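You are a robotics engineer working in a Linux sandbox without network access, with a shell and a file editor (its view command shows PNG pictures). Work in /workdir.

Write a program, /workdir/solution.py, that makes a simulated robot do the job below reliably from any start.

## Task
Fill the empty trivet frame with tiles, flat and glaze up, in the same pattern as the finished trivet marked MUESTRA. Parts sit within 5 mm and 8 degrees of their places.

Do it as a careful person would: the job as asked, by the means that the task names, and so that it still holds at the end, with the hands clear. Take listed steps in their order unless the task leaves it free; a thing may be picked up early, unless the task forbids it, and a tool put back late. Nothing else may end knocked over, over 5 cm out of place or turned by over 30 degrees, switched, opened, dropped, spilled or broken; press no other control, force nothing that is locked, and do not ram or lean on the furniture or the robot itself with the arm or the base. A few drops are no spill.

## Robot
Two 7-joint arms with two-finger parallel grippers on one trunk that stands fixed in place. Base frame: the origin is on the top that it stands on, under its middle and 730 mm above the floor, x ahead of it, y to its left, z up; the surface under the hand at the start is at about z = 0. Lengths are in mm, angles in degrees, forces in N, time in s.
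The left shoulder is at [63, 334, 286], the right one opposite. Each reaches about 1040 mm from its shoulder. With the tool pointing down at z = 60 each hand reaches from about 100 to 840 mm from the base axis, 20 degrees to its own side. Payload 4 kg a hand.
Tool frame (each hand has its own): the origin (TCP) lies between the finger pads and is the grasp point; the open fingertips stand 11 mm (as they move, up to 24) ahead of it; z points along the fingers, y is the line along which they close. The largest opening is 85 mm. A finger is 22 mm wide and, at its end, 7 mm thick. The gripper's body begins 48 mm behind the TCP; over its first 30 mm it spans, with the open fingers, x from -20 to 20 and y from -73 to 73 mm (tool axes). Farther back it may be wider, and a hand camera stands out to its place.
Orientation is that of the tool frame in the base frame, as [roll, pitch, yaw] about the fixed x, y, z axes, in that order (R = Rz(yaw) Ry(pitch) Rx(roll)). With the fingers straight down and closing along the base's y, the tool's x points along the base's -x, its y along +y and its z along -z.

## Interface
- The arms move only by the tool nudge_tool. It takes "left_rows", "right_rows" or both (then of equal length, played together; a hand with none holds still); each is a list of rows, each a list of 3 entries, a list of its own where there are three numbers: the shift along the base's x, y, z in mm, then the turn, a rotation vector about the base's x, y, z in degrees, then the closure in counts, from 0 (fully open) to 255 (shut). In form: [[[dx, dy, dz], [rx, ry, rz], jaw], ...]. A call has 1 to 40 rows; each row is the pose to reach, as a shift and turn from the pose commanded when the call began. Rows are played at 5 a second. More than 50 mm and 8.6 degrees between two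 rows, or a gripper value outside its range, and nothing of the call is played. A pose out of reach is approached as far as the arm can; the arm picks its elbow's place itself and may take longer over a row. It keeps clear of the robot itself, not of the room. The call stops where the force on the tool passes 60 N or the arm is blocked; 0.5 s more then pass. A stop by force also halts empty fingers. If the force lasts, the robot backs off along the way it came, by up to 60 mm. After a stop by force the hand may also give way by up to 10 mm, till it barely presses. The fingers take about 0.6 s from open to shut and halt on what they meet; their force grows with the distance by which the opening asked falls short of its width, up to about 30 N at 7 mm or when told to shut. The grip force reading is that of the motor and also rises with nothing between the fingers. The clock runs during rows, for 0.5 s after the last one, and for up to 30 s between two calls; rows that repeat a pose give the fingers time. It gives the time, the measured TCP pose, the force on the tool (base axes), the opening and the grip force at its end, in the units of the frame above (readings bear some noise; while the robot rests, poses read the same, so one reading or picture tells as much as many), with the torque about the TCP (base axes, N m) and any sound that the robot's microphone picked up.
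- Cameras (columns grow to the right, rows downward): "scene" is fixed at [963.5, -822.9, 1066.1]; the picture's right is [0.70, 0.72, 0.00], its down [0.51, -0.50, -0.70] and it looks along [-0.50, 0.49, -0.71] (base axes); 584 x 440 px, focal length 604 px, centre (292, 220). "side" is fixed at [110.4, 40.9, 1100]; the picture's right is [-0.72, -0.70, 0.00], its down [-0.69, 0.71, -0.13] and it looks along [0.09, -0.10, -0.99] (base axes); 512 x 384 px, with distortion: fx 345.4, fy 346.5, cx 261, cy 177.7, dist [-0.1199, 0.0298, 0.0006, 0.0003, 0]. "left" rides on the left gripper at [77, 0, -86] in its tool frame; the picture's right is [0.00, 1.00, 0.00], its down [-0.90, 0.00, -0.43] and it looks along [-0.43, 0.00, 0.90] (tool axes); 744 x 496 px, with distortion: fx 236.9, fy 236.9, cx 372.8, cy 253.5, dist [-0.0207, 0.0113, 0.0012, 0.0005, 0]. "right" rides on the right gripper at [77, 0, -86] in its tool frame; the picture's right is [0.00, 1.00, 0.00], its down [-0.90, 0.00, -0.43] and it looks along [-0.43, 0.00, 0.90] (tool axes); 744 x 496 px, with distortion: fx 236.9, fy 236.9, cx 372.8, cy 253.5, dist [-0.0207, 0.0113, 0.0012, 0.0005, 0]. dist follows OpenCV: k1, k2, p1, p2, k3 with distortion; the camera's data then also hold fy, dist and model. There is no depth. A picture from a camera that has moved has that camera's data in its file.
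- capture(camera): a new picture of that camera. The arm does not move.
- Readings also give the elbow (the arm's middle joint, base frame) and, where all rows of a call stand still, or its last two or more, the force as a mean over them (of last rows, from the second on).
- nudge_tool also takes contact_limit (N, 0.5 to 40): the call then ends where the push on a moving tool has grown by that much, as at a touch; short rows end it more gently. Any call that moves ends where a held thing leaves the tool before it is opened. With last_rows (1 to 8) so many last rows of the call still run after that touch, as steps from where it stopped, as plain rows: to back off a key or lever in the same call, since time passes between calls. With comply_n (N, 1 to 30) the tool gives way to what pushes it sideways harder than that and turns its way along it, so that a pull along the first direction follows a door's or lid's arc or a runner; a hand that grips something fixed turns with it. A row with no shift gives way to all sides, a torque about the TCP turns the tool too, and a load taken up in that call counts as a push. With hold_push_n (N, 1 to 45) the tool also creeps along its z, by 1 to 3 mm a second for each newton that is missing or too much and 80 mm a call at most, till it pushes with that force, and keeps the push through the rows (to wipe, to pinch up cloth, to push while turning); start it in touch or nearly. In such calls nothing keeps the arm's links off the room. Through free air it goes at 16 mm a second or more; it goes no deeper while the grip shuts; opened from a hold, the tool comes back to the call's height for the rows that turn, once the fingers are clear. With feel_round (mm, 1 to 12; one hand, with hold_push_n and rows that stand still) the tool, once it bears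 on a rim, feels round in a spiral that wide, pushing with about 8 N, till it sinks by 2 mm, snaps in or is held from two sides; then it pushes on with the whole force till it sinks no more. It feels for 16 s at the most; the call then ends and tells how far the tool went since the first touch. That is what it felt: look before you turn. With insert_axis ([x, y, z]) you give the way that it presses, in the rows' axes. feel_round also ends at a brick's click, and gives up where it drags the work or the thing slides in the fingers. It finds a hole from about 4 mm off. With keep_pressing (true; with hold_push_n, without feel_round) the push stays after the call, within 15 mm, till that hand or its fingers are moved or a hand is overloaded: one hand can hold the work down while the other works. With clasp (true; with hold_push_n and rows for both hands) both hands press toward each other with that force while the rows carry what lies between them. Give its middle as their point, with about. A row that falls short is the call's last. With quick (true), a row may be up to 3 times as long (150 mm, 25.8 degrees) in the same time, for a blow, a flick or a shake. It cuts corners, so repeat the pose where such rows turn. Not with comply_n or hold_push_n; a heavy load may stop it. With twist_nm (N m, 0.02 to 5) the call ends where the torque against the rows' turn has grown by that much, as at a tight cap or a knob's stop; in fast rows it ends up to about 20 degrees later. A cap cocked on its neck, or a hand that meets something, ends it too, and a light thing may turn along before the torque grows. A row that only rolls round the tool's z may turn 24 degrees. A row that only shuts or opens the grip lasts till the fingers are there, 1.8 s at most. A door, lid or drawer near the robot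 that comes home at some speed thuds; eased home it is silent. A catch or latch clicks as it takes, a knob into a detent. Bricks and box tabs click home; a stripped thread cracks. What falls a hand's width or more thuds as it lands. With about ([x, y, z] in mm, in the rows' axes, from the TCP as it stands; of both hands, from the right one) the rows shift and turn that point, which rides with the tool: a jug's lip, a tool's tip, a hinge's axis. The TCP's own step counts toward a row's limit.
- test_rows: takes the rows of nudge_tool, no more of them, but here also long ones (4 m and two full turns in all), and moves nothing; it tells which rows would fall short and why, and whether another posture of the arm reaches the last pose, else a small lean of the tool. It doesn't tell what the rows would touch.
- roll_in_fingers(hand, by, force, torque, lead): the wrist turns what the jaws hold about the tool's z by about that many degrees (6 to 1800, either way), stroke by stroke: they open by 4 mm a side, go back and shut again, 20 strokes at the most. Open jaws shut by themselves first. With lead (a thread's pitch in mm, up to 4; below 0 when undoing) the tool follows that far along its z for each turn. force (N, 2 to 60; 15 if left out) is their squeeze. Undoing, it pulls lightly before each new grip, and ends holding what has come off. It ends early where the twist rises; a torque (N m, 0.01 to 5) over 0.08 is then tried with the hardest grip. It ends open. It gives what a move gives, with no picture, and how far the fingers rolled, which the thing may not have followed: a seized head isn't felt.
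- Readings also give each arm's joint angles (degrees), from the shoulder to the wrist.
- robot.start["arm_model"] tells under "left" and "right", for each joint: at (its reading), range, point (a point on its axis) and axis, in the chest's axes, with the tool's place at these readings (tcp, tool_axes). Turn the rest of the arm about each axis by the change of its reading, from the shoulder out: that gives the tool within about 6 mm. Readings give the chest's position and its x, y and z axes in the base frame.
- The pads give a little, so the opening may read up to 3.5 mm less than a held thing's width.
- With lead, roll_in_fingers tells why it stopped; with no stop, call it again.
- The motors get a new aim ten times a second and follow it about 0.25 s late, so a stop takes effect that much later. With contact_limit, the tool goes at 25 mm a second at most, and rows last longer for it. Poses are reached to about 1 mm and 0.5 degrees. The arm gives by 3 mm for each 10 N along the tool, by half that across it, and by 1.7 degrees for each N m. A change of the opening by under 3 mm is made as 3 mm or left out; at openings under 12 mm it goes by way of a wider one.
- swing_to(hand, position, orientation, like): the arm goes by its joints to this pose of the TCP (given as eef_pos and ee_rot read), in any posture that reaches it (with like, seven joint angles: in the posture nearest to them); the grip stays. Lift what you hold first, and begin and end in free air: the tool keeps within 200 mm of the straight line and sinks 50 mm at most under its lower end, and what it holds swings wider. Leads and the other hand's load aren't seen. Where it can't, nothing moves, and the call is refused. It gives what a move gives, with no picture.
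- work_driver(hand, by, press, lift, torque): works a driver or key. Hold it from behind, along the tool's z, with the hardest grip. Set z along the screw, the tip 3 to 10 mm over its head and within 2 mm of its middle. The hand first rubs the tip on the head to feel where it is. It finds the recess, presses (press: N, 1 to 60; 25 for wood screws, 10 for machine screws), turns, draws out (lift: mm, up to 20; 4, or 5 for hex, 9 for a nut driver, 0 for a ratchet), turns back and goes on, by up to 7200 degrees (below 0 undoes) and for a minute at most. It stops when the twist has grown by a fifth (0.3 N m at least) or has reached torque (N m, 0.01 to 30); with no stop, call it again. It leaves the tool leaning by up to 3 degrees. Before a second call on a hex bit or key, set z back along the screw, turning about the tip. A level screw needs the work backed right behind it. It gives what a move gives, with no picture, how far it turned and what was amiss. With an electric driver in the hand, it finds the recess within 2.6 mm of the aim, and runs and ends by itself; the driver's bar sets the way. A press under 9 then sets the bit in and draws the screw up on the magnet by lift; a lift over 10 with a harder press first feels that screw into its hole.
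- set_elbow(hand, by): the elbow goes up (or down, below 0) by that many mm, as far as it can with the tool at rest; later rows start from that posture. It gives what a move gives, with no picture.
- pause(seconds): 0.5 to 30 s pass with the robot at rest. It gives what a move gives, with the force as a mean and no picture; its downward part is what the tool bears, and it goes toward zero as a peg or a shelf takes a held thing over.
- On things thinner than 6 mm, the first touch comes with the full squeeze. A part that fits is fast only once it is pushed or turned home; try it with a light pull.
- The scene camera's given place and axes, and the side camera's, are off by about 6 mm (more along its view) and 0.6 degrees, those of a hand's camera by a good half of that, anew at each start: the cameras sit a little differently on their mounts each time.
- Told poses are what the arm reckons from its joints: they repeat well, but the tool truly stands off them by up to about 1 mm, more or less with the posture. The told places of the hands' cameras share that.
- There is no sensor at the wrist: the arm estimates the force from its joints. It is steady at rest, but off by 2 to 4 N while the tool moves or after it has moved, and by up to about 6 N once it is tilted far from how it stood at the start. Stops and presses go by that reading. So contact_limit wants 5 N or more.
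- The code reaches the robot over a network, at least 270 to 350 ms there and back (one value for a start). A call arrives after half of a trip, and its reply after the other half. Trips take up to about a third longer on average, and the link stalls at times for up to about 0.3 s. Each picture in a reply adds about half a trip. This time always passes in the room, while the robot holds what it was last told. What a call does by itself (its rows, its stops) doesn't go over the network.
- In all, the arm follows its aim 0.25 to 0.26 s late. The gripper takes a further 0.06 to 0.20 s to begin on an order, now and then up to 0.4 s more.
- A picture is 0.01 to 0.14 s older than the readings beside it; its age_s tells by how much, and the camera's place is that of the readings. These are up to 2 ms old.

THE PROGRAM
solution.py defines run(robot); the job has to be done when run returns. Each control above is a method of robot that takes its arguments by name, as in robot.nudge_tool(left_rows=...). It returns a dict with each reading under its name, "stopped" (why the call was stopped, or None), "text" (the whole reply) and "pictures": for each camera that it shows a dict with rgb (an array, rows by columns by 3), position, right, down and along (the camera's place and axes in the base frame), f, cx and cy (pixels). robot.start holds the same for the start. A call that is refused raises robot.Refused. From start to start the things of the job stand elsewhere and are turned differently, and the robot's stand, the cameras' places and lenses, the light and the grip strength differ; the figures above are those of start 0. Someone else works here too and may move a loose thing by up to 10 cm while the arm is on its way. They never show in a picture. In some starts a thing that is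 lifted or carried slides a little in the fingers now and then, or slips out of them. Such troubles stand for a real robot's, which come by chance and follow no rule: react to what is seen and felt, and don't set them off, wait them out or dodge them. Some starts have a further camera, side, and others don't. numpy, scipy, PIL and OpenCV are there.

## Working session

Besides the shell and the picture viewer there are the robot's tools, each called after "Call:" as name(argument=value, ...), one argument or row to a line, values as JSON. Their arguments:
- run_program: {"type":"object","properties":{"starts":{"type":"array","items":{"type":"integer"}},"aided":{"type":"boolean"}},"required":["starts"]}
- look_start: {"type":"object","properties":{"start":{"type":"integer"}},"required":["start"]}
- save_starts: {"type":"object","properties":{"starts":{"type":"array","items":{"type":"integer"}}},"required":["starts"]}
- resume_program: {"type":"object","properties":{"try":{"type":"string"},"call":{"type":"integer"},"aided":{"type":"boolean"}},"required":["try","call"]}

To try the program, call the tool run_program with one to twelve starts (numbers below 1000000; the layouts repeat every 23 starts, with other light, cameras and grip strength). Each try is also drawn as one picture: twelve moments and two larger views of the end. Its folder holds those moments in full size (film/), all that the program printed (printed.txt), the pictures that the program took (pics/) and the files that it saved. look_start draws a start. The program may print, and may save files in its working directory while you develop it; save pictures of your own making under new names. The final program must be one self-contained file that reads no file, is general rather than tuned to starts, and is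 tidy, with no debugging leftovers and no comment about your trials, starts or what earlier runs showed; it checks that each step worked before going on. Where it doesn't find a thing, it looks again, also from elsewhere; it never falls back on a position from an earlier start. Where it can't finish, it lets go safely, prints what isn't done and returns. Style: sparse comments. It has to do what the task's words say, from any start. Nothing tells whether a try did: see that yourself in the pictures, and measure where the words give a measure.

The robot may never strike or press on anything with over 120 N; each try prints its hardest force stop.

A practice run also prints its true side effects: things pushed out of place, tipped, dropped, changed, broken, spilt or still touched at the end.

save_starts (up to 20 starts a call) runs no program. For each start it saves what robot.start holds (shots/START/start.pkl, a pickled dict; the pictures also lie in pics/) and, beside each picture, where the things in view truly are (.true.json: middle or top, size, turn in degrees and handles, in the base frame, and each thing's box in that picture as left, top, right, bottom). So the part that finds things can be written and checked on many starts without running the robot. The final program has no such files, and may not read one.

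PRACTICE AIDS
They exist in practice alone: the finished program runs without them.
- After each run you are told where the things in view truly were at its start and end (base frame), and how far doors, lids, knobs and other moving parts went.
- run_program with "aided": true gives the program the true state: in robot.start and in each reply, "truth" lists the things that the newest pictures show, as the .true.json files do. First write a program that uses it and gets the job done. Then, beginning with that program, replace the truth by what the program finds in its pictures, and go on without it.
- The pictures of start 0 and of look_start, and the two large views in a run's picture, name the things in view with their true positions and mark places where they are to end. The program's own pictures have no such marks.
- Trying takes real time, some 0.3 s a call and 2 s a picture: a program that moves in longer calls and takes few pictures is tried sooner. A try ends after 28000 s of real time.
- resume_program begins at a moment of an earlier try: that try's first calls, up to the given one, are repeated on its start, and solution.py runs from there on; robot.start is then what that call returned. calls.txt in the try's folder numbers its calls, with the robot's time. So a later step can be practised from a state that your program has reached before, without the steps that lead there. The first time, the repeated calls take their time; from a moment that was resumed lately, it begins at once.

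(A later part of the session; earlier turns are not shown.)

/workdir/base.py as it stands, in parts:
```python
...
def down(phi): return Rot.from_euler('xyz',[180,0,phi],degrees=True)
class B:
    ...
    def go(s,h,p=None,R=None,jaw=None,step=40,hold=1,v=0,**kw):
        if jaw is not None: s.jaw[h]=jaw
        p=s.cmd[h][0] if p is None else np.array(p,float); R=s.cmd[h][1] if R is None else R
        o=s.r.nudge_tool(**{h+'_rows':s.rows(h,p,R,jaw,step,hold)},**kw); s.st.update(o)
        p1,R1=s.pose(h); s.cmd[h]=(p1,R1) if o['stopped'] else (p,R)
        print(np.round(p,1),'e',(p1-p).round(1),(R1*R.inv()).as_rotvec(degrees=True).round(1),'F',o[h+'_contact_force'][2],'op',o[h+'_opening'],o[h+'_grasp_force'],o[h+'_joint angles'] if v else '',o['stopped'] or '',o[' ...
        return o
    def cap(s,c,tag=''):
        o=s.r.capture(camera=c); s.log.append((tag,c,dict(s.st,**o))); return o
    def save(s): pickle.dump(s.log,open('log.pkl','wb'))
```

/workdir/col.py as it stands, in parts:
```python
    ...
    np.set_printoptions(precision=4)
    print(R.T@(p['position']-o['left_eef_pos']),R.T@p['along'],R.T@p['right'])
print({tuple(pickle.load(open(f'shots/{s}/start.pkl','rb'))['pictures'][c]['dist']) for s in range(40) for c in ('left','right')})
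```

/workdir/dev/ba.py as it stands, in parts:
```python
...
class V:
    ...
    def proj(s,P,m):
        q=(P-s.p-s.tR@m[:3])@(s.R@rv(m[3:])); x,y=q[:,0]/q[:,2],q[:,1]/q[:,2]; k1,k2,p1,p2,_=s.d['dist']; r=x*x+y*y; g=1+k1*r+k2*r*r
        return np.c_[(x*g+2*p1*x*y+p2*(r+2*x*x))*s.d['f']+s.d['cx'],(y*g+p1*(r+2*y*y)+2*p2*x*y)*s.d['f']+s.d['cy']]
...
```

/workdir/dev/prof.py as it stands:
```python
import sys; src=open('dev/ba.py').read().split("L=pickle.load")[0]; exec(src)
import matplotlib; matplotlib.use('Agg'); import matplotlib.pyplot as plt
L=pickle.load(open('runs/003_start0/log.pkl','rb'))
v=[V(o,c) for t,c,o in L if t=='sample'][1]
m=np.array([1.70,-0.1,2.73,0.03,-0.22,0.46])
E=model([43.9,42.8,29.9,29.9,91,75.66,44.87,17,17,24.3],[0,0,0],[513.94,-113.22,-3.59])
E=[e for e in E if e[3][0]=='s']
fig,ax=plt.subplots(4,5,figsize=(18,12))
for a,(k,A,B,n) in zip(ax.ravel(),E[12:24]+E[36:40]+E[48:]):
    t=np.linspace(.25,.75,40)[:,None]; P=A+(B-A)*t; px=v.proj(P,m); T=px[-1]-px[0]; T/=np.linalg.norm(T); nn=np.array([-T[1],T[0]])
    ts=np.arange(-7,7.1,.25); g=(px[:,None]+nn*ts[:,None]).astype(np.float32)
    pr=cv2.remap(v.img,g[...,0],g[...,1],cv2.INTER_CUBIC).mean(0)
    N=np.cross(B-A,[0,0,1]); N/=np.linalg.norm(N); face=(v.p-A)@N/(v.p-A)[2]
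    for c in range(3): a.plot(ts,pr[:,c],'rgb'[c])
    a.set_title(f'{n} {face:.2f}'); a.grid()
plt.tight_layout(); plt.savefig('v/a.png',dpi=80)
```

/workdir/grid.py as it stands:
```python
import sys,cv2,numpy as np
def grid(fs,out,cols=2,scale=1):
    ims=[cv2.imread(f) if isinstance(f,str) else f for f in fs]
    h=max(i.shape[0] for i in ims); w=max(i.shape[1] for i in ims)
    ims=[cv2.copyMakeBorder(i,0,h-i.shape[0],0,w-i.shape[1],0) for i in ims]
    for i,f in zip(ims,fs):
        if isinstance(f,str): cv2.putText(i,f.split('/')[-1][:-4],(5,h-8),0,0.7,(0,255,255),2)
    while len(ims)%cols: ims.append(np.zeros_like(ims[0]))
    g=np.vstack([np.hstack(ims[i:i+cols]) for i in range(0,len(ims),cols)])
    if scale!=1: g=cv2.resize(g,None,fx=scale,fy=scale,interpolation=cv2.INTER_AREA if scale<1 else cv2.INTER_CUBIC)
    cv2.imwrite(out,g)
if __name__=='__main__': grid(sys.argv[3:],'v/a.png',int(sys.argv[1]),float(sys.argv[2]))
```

View /workdir/v/a.png

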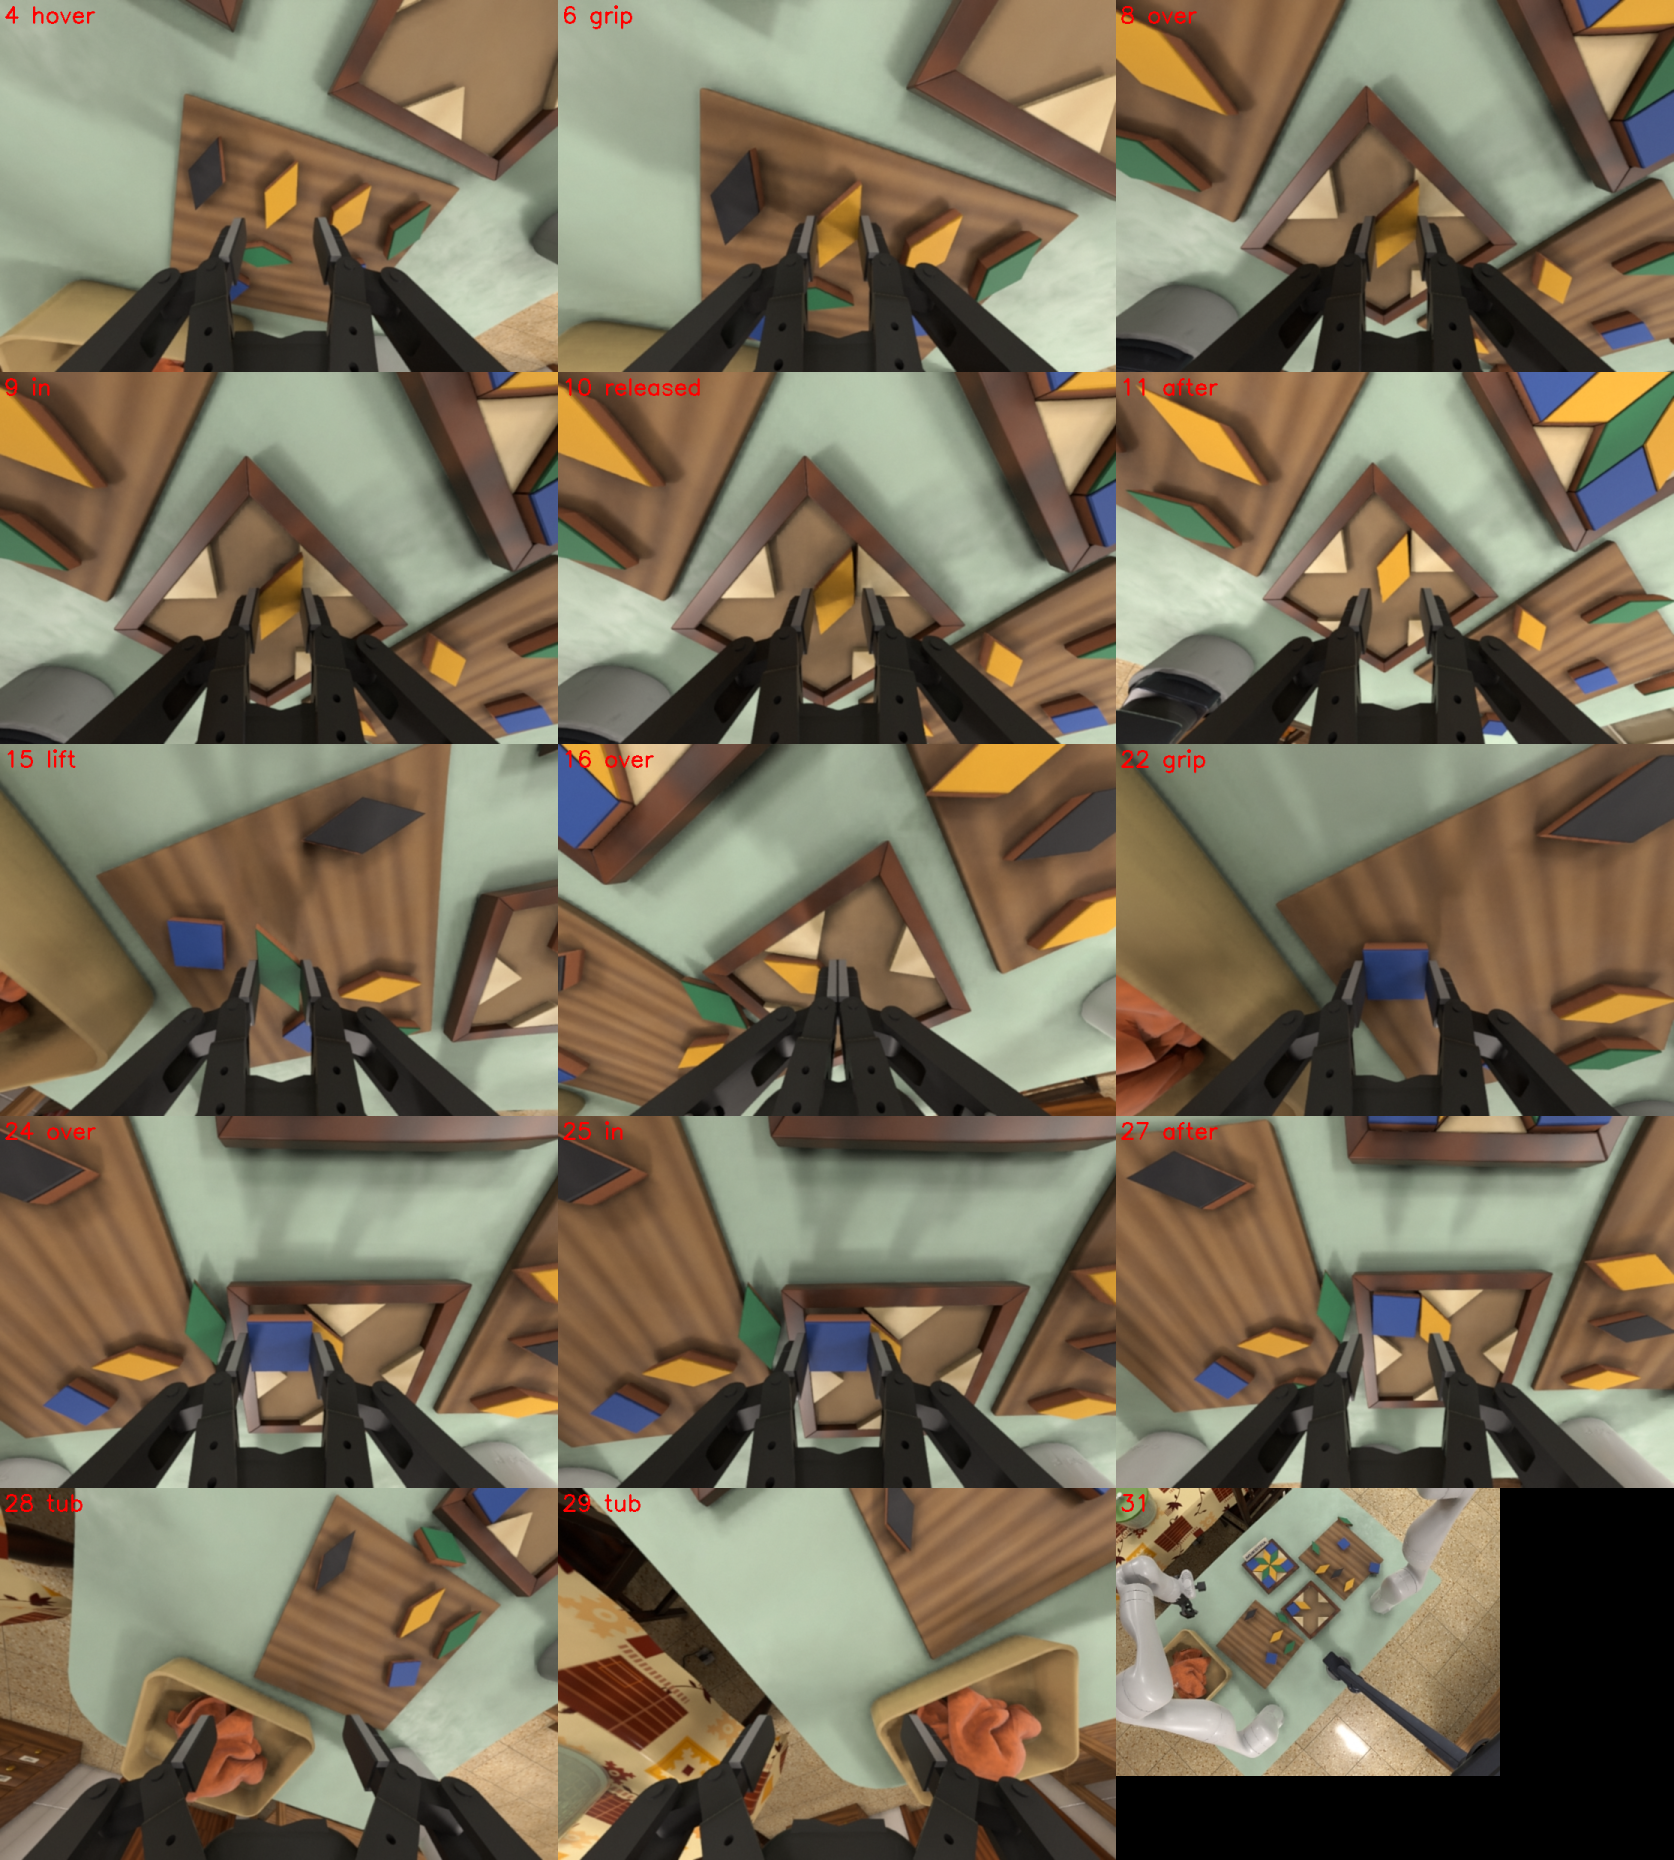

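```bash
cd /workdir; python3 - <<'E'
s=open('dev/prof.py').read()
s=s.replace("import matplotlib; matplotlib.use('Agg'); import matplotlib.pyplot as plt\n","")
s=s.replace("fig,ax=plt.subplots(4,5,figsize=(18,12))","ax=[np.full((256,280,3),255,np.uint8) for _ in range(16)]").replace("ax.ravel()","ax").replace("E[12:24]","E[12:20]")
s=s[:s.index("    for c in range(3)")]+'''    for x in range(0,280,20): cv2.line(a,(x,0),(x,255),(0,0,0) if x in(0,140) else (220,220,220))
    for c in range(3): cv2.polylines(a,[np.c_[ts*20+140,255-pr[:,c]].astype(np.int32)],False,[(0,0,255),(0,160,0),(255,0,0)][c],1,cv2.LINE_AA)
    cv2.putText(a,f'{n} {face:.2f}',(5,250),0,.5,(0,0,0))
cv2.imwrite('v/p.png',np.vstack([np.hstack(ax[i:i+4]) for i in range(0,16,4)]))
'''
open('dev/prof.py','w').write(s)
E
python3 dev/prof.py
```

```text
(no output)
```

View /workdir/v/p.png

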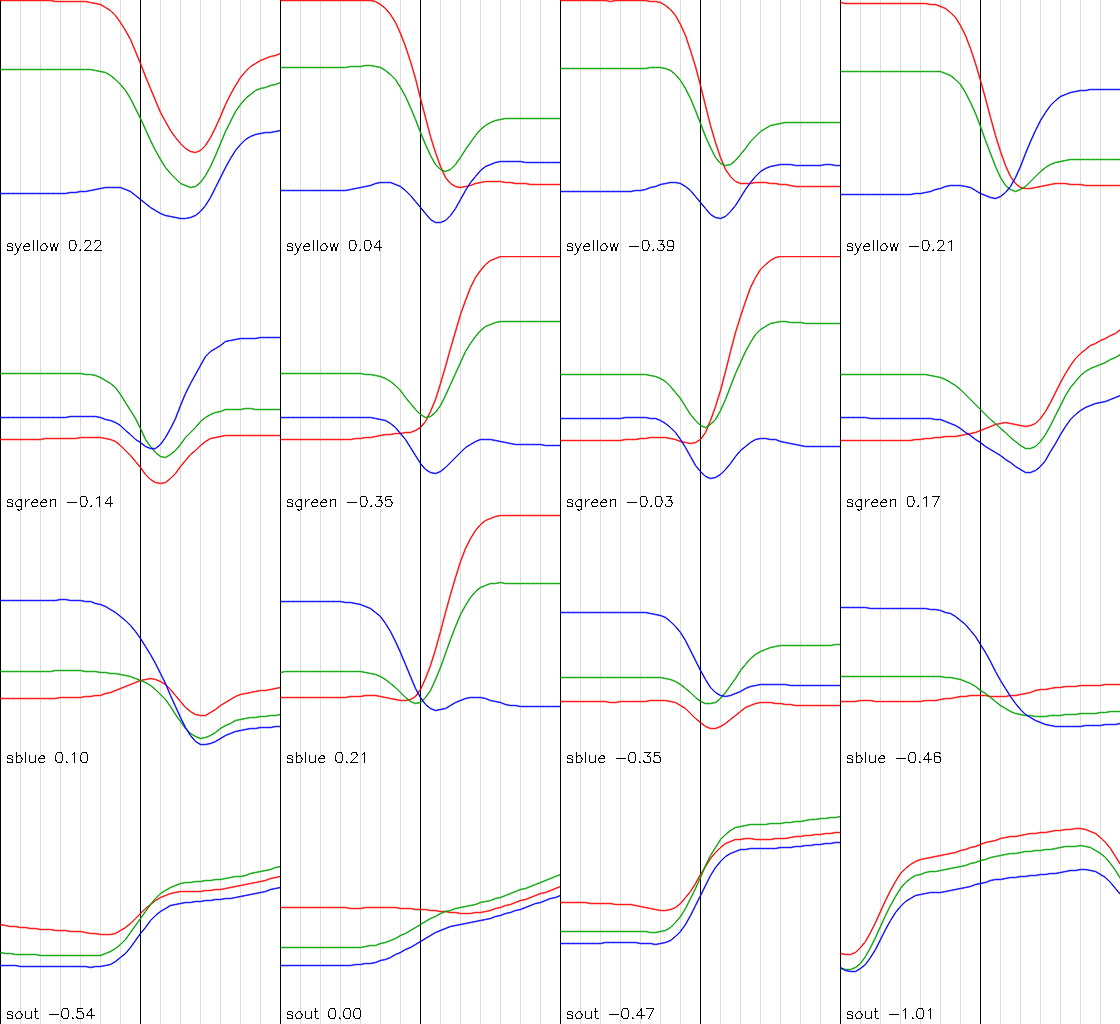

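```bash
cd /workdir; cat base.py > solution.py; cat >> solution.py <<'E'
def run(robot):
    b=B(robot)
    def test(h,pts):
        p0,R0=b.cmd[h]
        o=robot.test_rows(**{h+'_rows':[[(np.array(p)-p0).tolist(),(down(f)*R0.inv()).as_rotvec(degrees=True).tolist(),150] for p,f in pts]})
        print('T',h,pts[-1],o['text'][20:120])
    b.go('right',[400,-520,260],down(-100),v=1); b.cap('right','s')
    b.go('right',[230,-520,260],down(-20),v=1); b.cap('right','s')
    b.go('right',[300,-560,260],down(70),v=1); b.cap('right','s')
    b.go('left',[380,150,260],down(-90),v=1); b.cap('left','s')
    b.go('left',[330,130,260],down(0),v=1); b.cap('left','s')
    b.go('right',[240,-640,300],down(-60),v=1)
    b.go('left',[300,-180,260],down(0),v=1); b.cap('left','s')
    b.go('left',[240,-200,100],down(-30),v=1); b.cap('left','s')
    for park,f in (([240,-640,300],-60),([60,-690,300],-90),([380,-520,300],-30)):
        b.go('right',park,down(f),v=1)
        for f in (0,-90,80):
            for p in ([185,-297,40],[165,-290,40]):
                test('left',[([240,-200,100],f),(p,f)])
    test('left',[([150,0,100],-10),([0,0,100],-10)])
    test('left',[([150,0,300],-10),([0,0,300],-10)])
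    test('left',[([150,-150,40],-10),([0,-150,40],-10)])
    test('left',[([400,330,40],-10),([200,330,40],-10)])
    test('left',[([400,330,40],-10),([900,330,40],-10)])
    test('right',[([400,-630,40],-10),([60,-700,40],-60),([60,-450,40],-60)])
    b.cap('scene');b.cap('side')
    b.save()
E
```

```text
(no output)
```

Call:
run_program(
  starts=[15],
)

```text
start 15: the program ran to its end; ended at 46 s after 44 calls; force stops 0; side effects: none; picture: runs/005_start15/film.png
truly, at the start (base frame, mm): empty trivet frame middle [230.0, -244.0, 9.0], turned -98.0 degrees; green diamond tile middle [217.0, -20.0, 15.0], turned -113.0 degrees; yellow diamond tile middle [279.0, -571.0, 15.0], turned 78.0 degrees; green diamond tile middle [466.0, -637.0, 13.0], turned 144.0 degrees; yellow diamond tile middle [368.0, -95.0, 15.0], turned -95.0 degrees; green diamond tile middle [449.0, 131.0, 15.0], turned -176.0 degrees; yellow diamond tile middle [207.0, -437.0, 15.0], turned -83.0 degrees; green diamond tile middle [428.0, -390.0, 15.0], turned -100.0 degrees; yellow diamond tile middle [293.0, -52.0, 15.0], turned -96.0 degrees; blue square tile middle [239.0, 125.0, 15.0], turned -79.0 degrees; blue square tile middle [379.0, 53.0, 15.0], turned 131.0 degrees; blue square tile middle [206.0, -586.0, 15.0], turned 36.0 degrees; blue square tile middle [383.0, -519.0, 15.0], turned -133.0 degrees; black diamond tile middle [437.0, -50.0, 15.0], turned -96.0 degrees; cut tile board middle [315.0, -505.0, 4.0], turned -90.0 degrees; black diamond tile middle [279.0, -437.0, 15.0], turned -96.0 degrees
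truly, at the end (base frame, mm): empty trivet frame middle [230.0, -244.0, 9.0], turned -98.0 degrees; green diamond tile middle [217.0, -20.0, 15.0], turned -113.0 degrees; yellow diamond tile middle [279.0, -571.0, 15.0], turned 78.0 degrees; green diamond tile middle [466.0, -637.0, 13.0], turned 144.0 degrees; yellow diamond tile middle [368.0, -95.0, 15.0], turned -95.0 degrees; green diamond tile middle [449.0, 131.0, 15.0], turned -176.0 degrees; yellow diamond tile middle [207.0, -437.0, 15.0], turned -83.0 degrees; green diamond tile middle [428.0, -390.0, 15.0], turned -100.0 degrees; yellow diamond tile middle [293.0, -52.0, 15.0], turned -96.0 degrees; blue square tile middle [239.0, 125.0, 15.0], turned -79.0 degrees; blue square tile middle [379.0, 53.0, 15.0], turned 131.0 degrees; blue square tile middle [206.0, -586.0, 15.0], turned 36.0 degrees; blue square tile middle [383.0, -519.0, 15.0], turned -133.0 degrees; star tile board middle [328.0, 17.0, 4.0], turned -89.0 degrees; black diamond tile middle [279.0, -437.0, 15.0], turned -96.0 degrees; black diamond tile middle [437.0, -50.0, 15.0], turned -96.0 degrees
p 85.1 0.0 [-21.8, 9.0, 44.9, 100.6, -6.6, 73.1, 8.2]  23.7
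[ 300. -180.  260.] e [-0.5 -0.2 -0.3] [ 0.1 -0.  -0. ] F 0.0 op 85.1 0.1 [75.7, 37.8, 22.3, 63.0, -13.6, 81.6, -55.7]  26.3
[ 240. -200.  100.] e [-0.3  0.  -0.6] [ 0.1 -0.1 -0. ] F -1.0 op 85.1 0.0 [78.8, 45.3, 13.8, 78.9, -11.6, 57.1, -32.6]  29.0
[ 240. -640.  300.] e [ 0.1  0.4 -0.7] [0. 0. 0.] F 1.4 op 85.1 0.0 [-21.8, 9.0, 44.9, 100.6, -6.6, 73.1, 8.2]  30.7
T left ([185, -297, 40], 0) h
T left ([165, -290, 40], 0) h
T left ([185, -297, 40], -90) h
T left ([165, -290, 40], -90)  short: row 2 (row 2: the arm would meet the robot's body; short by 16.0 mm and 0.0 degrees; no clea
T left ([185, -297, 40], 80) h
T left ([165, -290, 40], 80)  short: row 2 (row 2: the arm would meet the robot's body; short by 5.0 mm and 0.0 degrees; no clear
[  60. -690.  300.] e [-0.5  0.4  0.1] [0.1 0.1 0.2] F 0.7 op 85.1 0.1 [-40.5, 11.5, 60.3, 100.4, -10.3, 74.1, 13.4]  34.9
T left ([185, -297, 40], 0) h
T left ([165, -290, 40], 0) h
T left ([185, -297, 40], -90) h
T left ([165, -290, 40], -90)  short: row 2 (row 2: the arm would meet the robot's body; short by 16.0 mm and 0.0 degrees; no clea
T left ([185, -297, 40], 80) h
T left ([165, -290, 40], 80)  short: row 2 (row 2: the arm would meet the robot's body; short by 5.0 mm and 0.0 degrees; no clear
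[ 380. -520.  300.] e [ 0.   0.1 -0.7] [-0.1  0.   0. ] F 1.1 op 85.1 0.0 [-5.1, 10.1, 30.9, 98.0, -5.3, 73.3, 7.2]  40.1
T left ([185, -297, 40], 0) h
T left ([165, -290, 40], 0) h
T left ([185, -297, 40], -90) h
T left ([165, -290, 40], -90)  short: row 2 (row 2: the arm would meet the robot's body; short by 16.0 mm and 0.0 degrees; no clea
T left ([185, -297, 40], 80) h
T left ([165, -290, 40], 80)  short: row 2 (row 2: the arm would meet the robot's body; short by 5.0 mm and 0.0 degrees; no clear
T left ([0, 0, 100], -10)  short: row 2 (row 2: the arm would meet the robot's body; short by 52.0 mm and 0.0 degrees; no clea
T left ([0, 0, 300], -10)  short: row 2 (row 2: the arm would meet the robot's body; short by 3.0 mm and 0.0 degrees; no clear
T left ([0, -150, 40], -10) h
T left ([200, 330, 40], -10)  short: row 2 (row 2: joint 4 at its end (1 is at the shoulder); short by 96.0 mm and 0.0 degrees; n
T left ([900, 330, 40], -10)  short: row 2 (row 2: joint 4 at its end (1 is at the shoulder); short by 106.0 mm and 0.0 degrees; 
T right ([60, -450, 40], -60) l short: row 3 (row 3: joint 4 at its end (1 is at the shoulder); short by 117.0 mm and 0.0 degrees;
```

```bash
cd /workdir; python3 -c "
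import pickle,cv2,glob
from grid import grid
L=pickle.load(open(glob.glob('runs/*_start15/log.pkl')[-1],'rb'))
grid([o['pictures'][c]['rgb'][...,::-1].copy() for t,c,o in L],'v/a.png',2,1)
"
```

```text
(no output)
```

View /workdir/v/a.png

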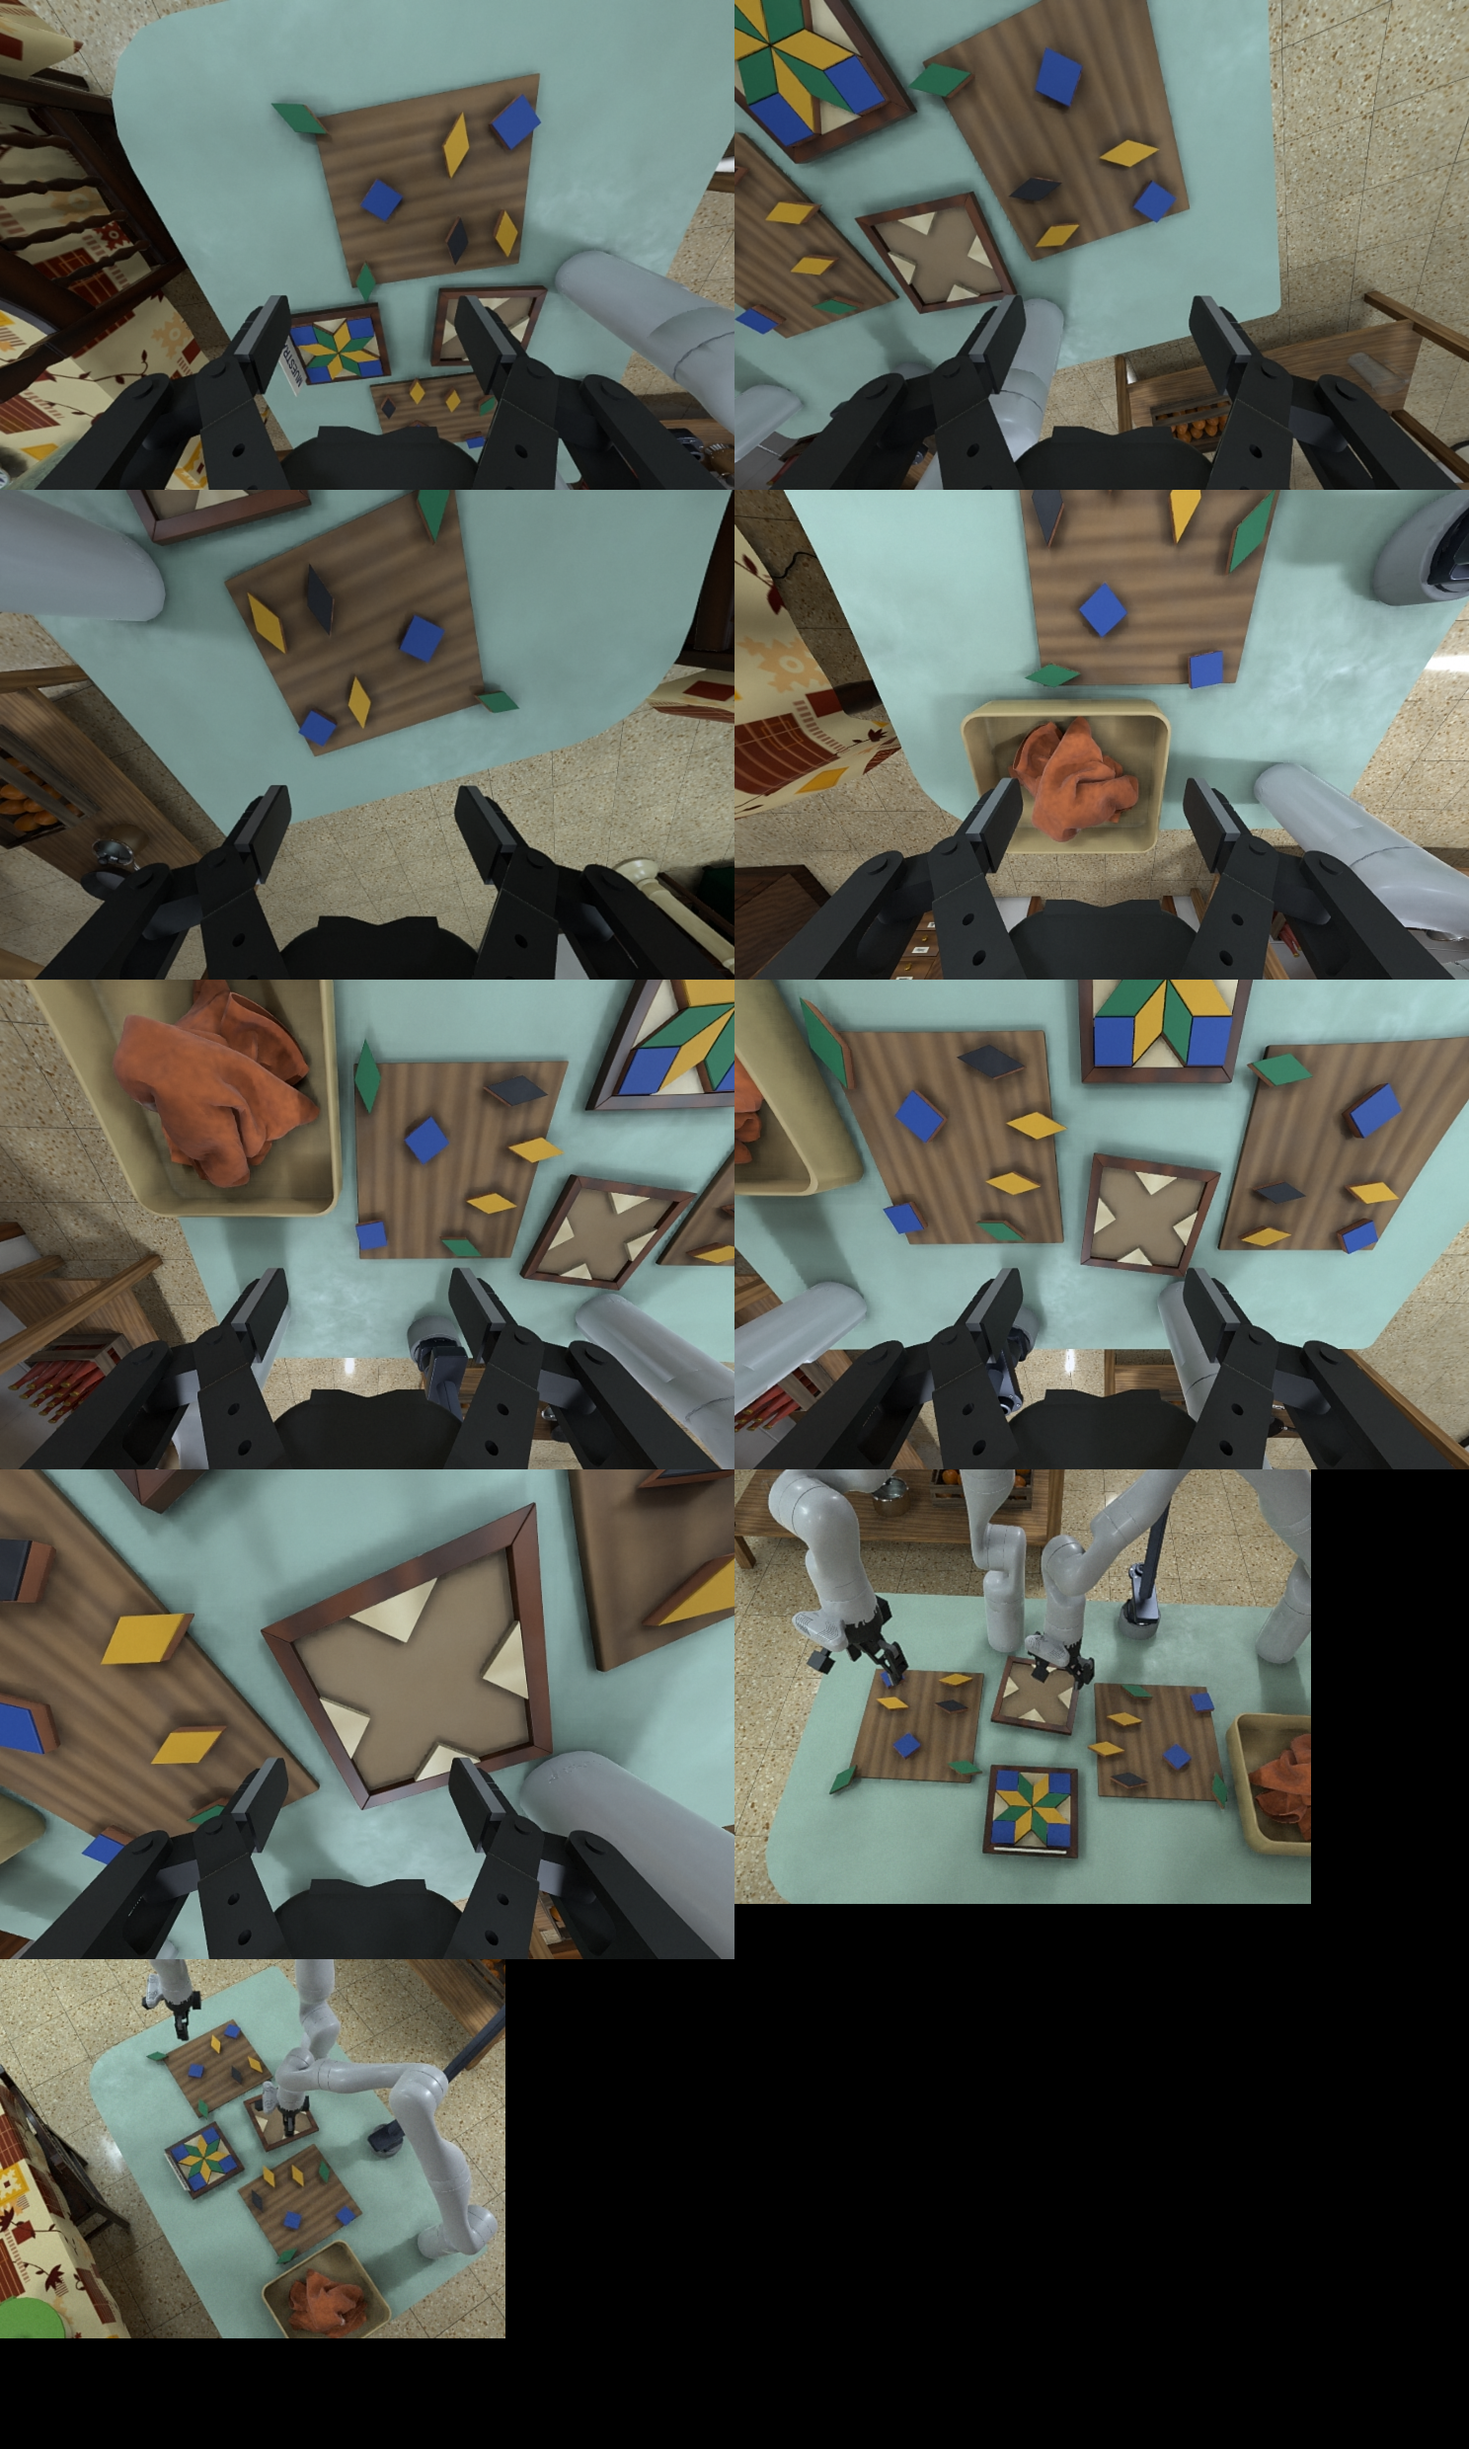

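```bash
cd /workdir; cat > dev/tub.py <<'E'
exec(open('dev/ba.py').read().split("L=pickle.load")[0])
sys.path.insert(0,'.'); from grid import grid
L=pickle.load(open('runs/005_start15/log.pkl','rb'))
out=[]
for z in (70,90,110):
    X,Y=np.meshgrid(np.arange(180,560,1.),np.arange(100,330,1.)); P=np.c_[X.ravel(),Y.ravel(),np.full(X.size,z)]
    a=[]
    for i in (3,4,5):
        v=V(L[i][2],'left'); px=v.proj(P,np.zeros(6)).astype(np.float32)
        a.append(cv2.remap(v.img,px[:,0].reshape(X.shape),px[:,1].reshape(X.shape),1)[...,0])
    im=np.clip(np.dstack(a)*1.3,0,255).astype(np.uint8).copy()
    for y in range(100,330,20): cv2.putText(im,f'_{y}',(0,y-100),0,.35,(0,0,255))
    out.append(im)
grid(out,'v/a.png',3,1.4)
L=pickle.load(open('runs/004_start23/log.pkl','rb'))
def tip(o): return np.interp(o,[0,15,30,44,65,85],[23.7,23.9,23.2,21.7,17.5,11])
ims=[]
for i in (0,4,8,24):
    v=V(L[i][2],'left'); o=L[i][2]['left_opening']; im=v.img[...,::-1].astype(np.uint8).copy(); t=tip(o); h=o/2
    S=[(t,11,h,h+7),(t-20,11,h,h+10),(t-38,13,h,h+14),(t-46,14,h*.9,h+31),(-50,20,h*.6,47+h*.6),(-70,20,0,62+h*.2)]
    for s in(1,-1):
        for a,b in zip(S,S[1:]):
            P=np.array([[x,s*y,z] for z,w,y0,y1 in (a,b) for x in(-w,w) for y in (y0,y1)])
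            px=v.proj(P@v.tR.T+L[i][2]['left_eef_pos'],np.zeros(6)); cv2.polylines(im,[cv2.convexHull(px.astype(np.int32))],True,(0,0,255))
    ims.append(im[220:])
grid(ims,'v/b.png',2,1)
E
python3 dev/tub.py
```

```text
(no output)
```

View /workdir/v/a.png

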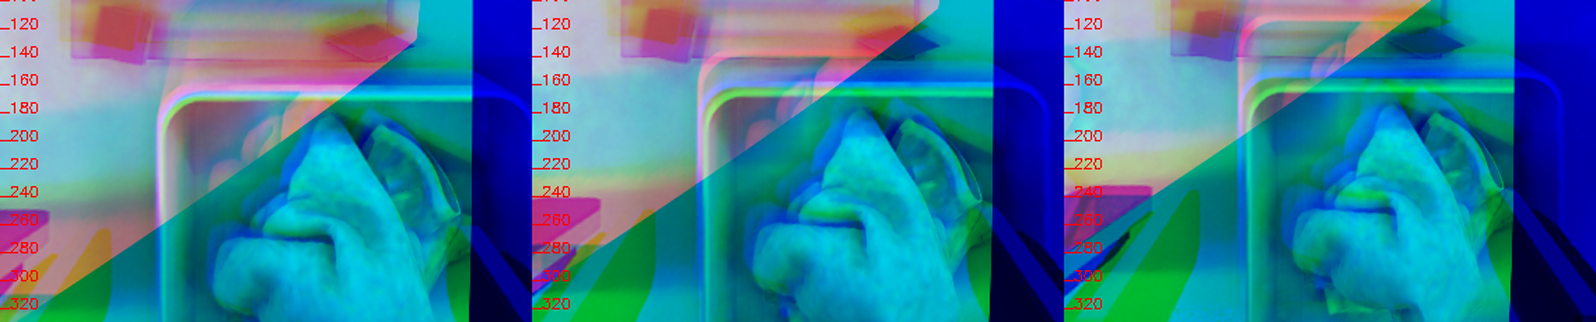

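View /workdir/v/b.png

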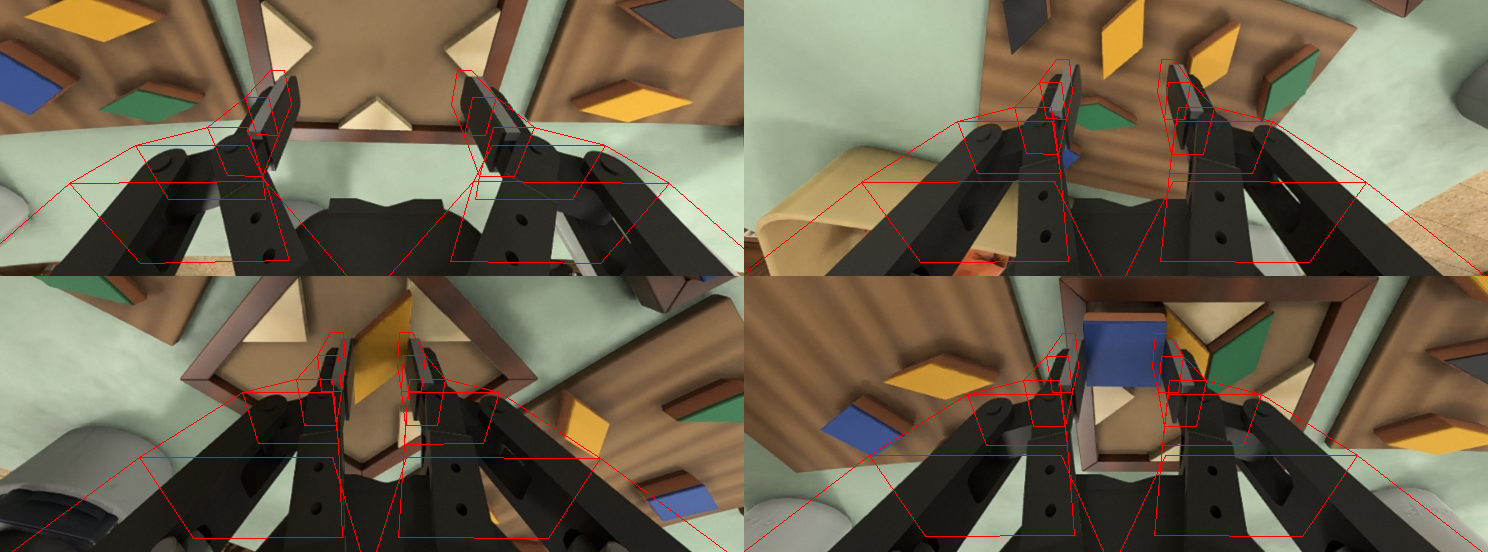

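```bash
cd /workdir; python3 - <<'E'
import pickle,numpy as np
from scipy.spatial.transform import Rotation as Rot
np.set_printoptions(precision=2,suppress=True)
def f(o,h,t):
    p=o['pictures'][h]; R=Rot.from_euler('xyz',o[h+'_ee_rot'],degrees=True).as_matrix()
    C=Rot.from_matrix(R.T@np.array([p['right'],p['down'],p['along']]).T)
    print(h,t,R.T@(p['position']-o[h+'_eef_pos']),C.as_euler('xyz',degrees=True))
for r in ('004_start23','005_start15'):
  for t,c,o in pickle.load(open(f'runs/{r}/log.pkl','rb'))[:14]:
    if c in('left','right'): f(o,c,t)
for s in range(3):
    o=pickle.load(open(f'shots/{s}/start.pkl','rb')); f(o,'left',s); f(o,'right',s)
E
cat runs/005_start15/calls.txt | head -12
```

```text
left frame [ 77.45   0.72 -86.43] [-25.5    0.05  89.96]
left frame [ 77.16   0.68 -86.4 ] [-25.44   0.06  89.89]
left frame [ 77.19   0.45 -86.2 ] [-25.44   0.    89.86]
left frame [ 77.15   0.99 -86.3 ] [-25.52   0.04  90.05]
left hover [ 77.37   0.63 -86.4 ] [-25.48  -0.02  89.88]
left low [ 76.94   0.65 -86.53] [-25.4   -0.    89.98]
left grip [ 76.97   0.56 -86.53] [-25.39  -0.    89.98]
left lift [ 76.84   0.61 -86.63] [-25.39  -0.01  90.  ]
left over [ 77.07   0.63 -86.2 ] [-25.48   0.05  89.97]
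left in [ 77.22   0.91 -86.7 ] [-25.48   0.04  89.97]
left released [ 77.29   0.84 -86.5 ] [-25.48   0.04  89.98]
left after [ 77.15   0.84 -86.  ] [-25.48   0.07  89.99]
left hover [ 77.15   0.76 -86.36] [-25.43   0.02  89.89]
left low [ 77.08   0.6  -86.86] [-25.44   0.02  89.95]
right s [ 76.44  -0.38 -86.2 ] [-25.34   0.09  89.95]
right s [ 76.6   -0.18 -86.23] [-25.59   0.11  90.04]
right s [ 76.3   -0.51 -86.53] [-25.62  -0.04  90.02]
left s [ 77.5    0.43 -86.33] [-25.41   0.09  90.01]
left s [ 77.5    0.54 -86.5 ] [-25.67   0.09  89.98]
left s [ 77.6   -0.05 -86.8 ] [-25.66   0.18  89.88]
left s [ 77.23   0.41 -86.9 ] [-25.5    0.2   89.93]
left 0 [ 76.95   0.45 -86.47] [-25.46   0.05  89.96]
right 0 [ 76.3  -0.5 -86.4] [-25.46   0.03  89.99]
left 1 [ 77.1   0.8 -86.4] [-25.47  -0.05  89.94]
right 1 [ 76.4  -0.3 -86.5] [-25.43  -0.04  89.93]
left 2 [ 77.2    0.63 -86.3 ] [-25.53  -0.02  90.06]
right 2 [ 76.4   -0.13 -86.6 ] [-25.52  -0.01  90.05]
1 3.1 s nudge_tool
2 3.5 s capture
3 6.7 s nudge_tool
4 7.0 s capture
5 10.6 s nudge_tool
6 11.1 s capture
7 14.8 s nudge_tool
8 15.1 s capture
9 18.8 s nudge_tool
10 19.1 s capture
11 23.7 s nudge_tool
12 26.3 s nudge_tool
```

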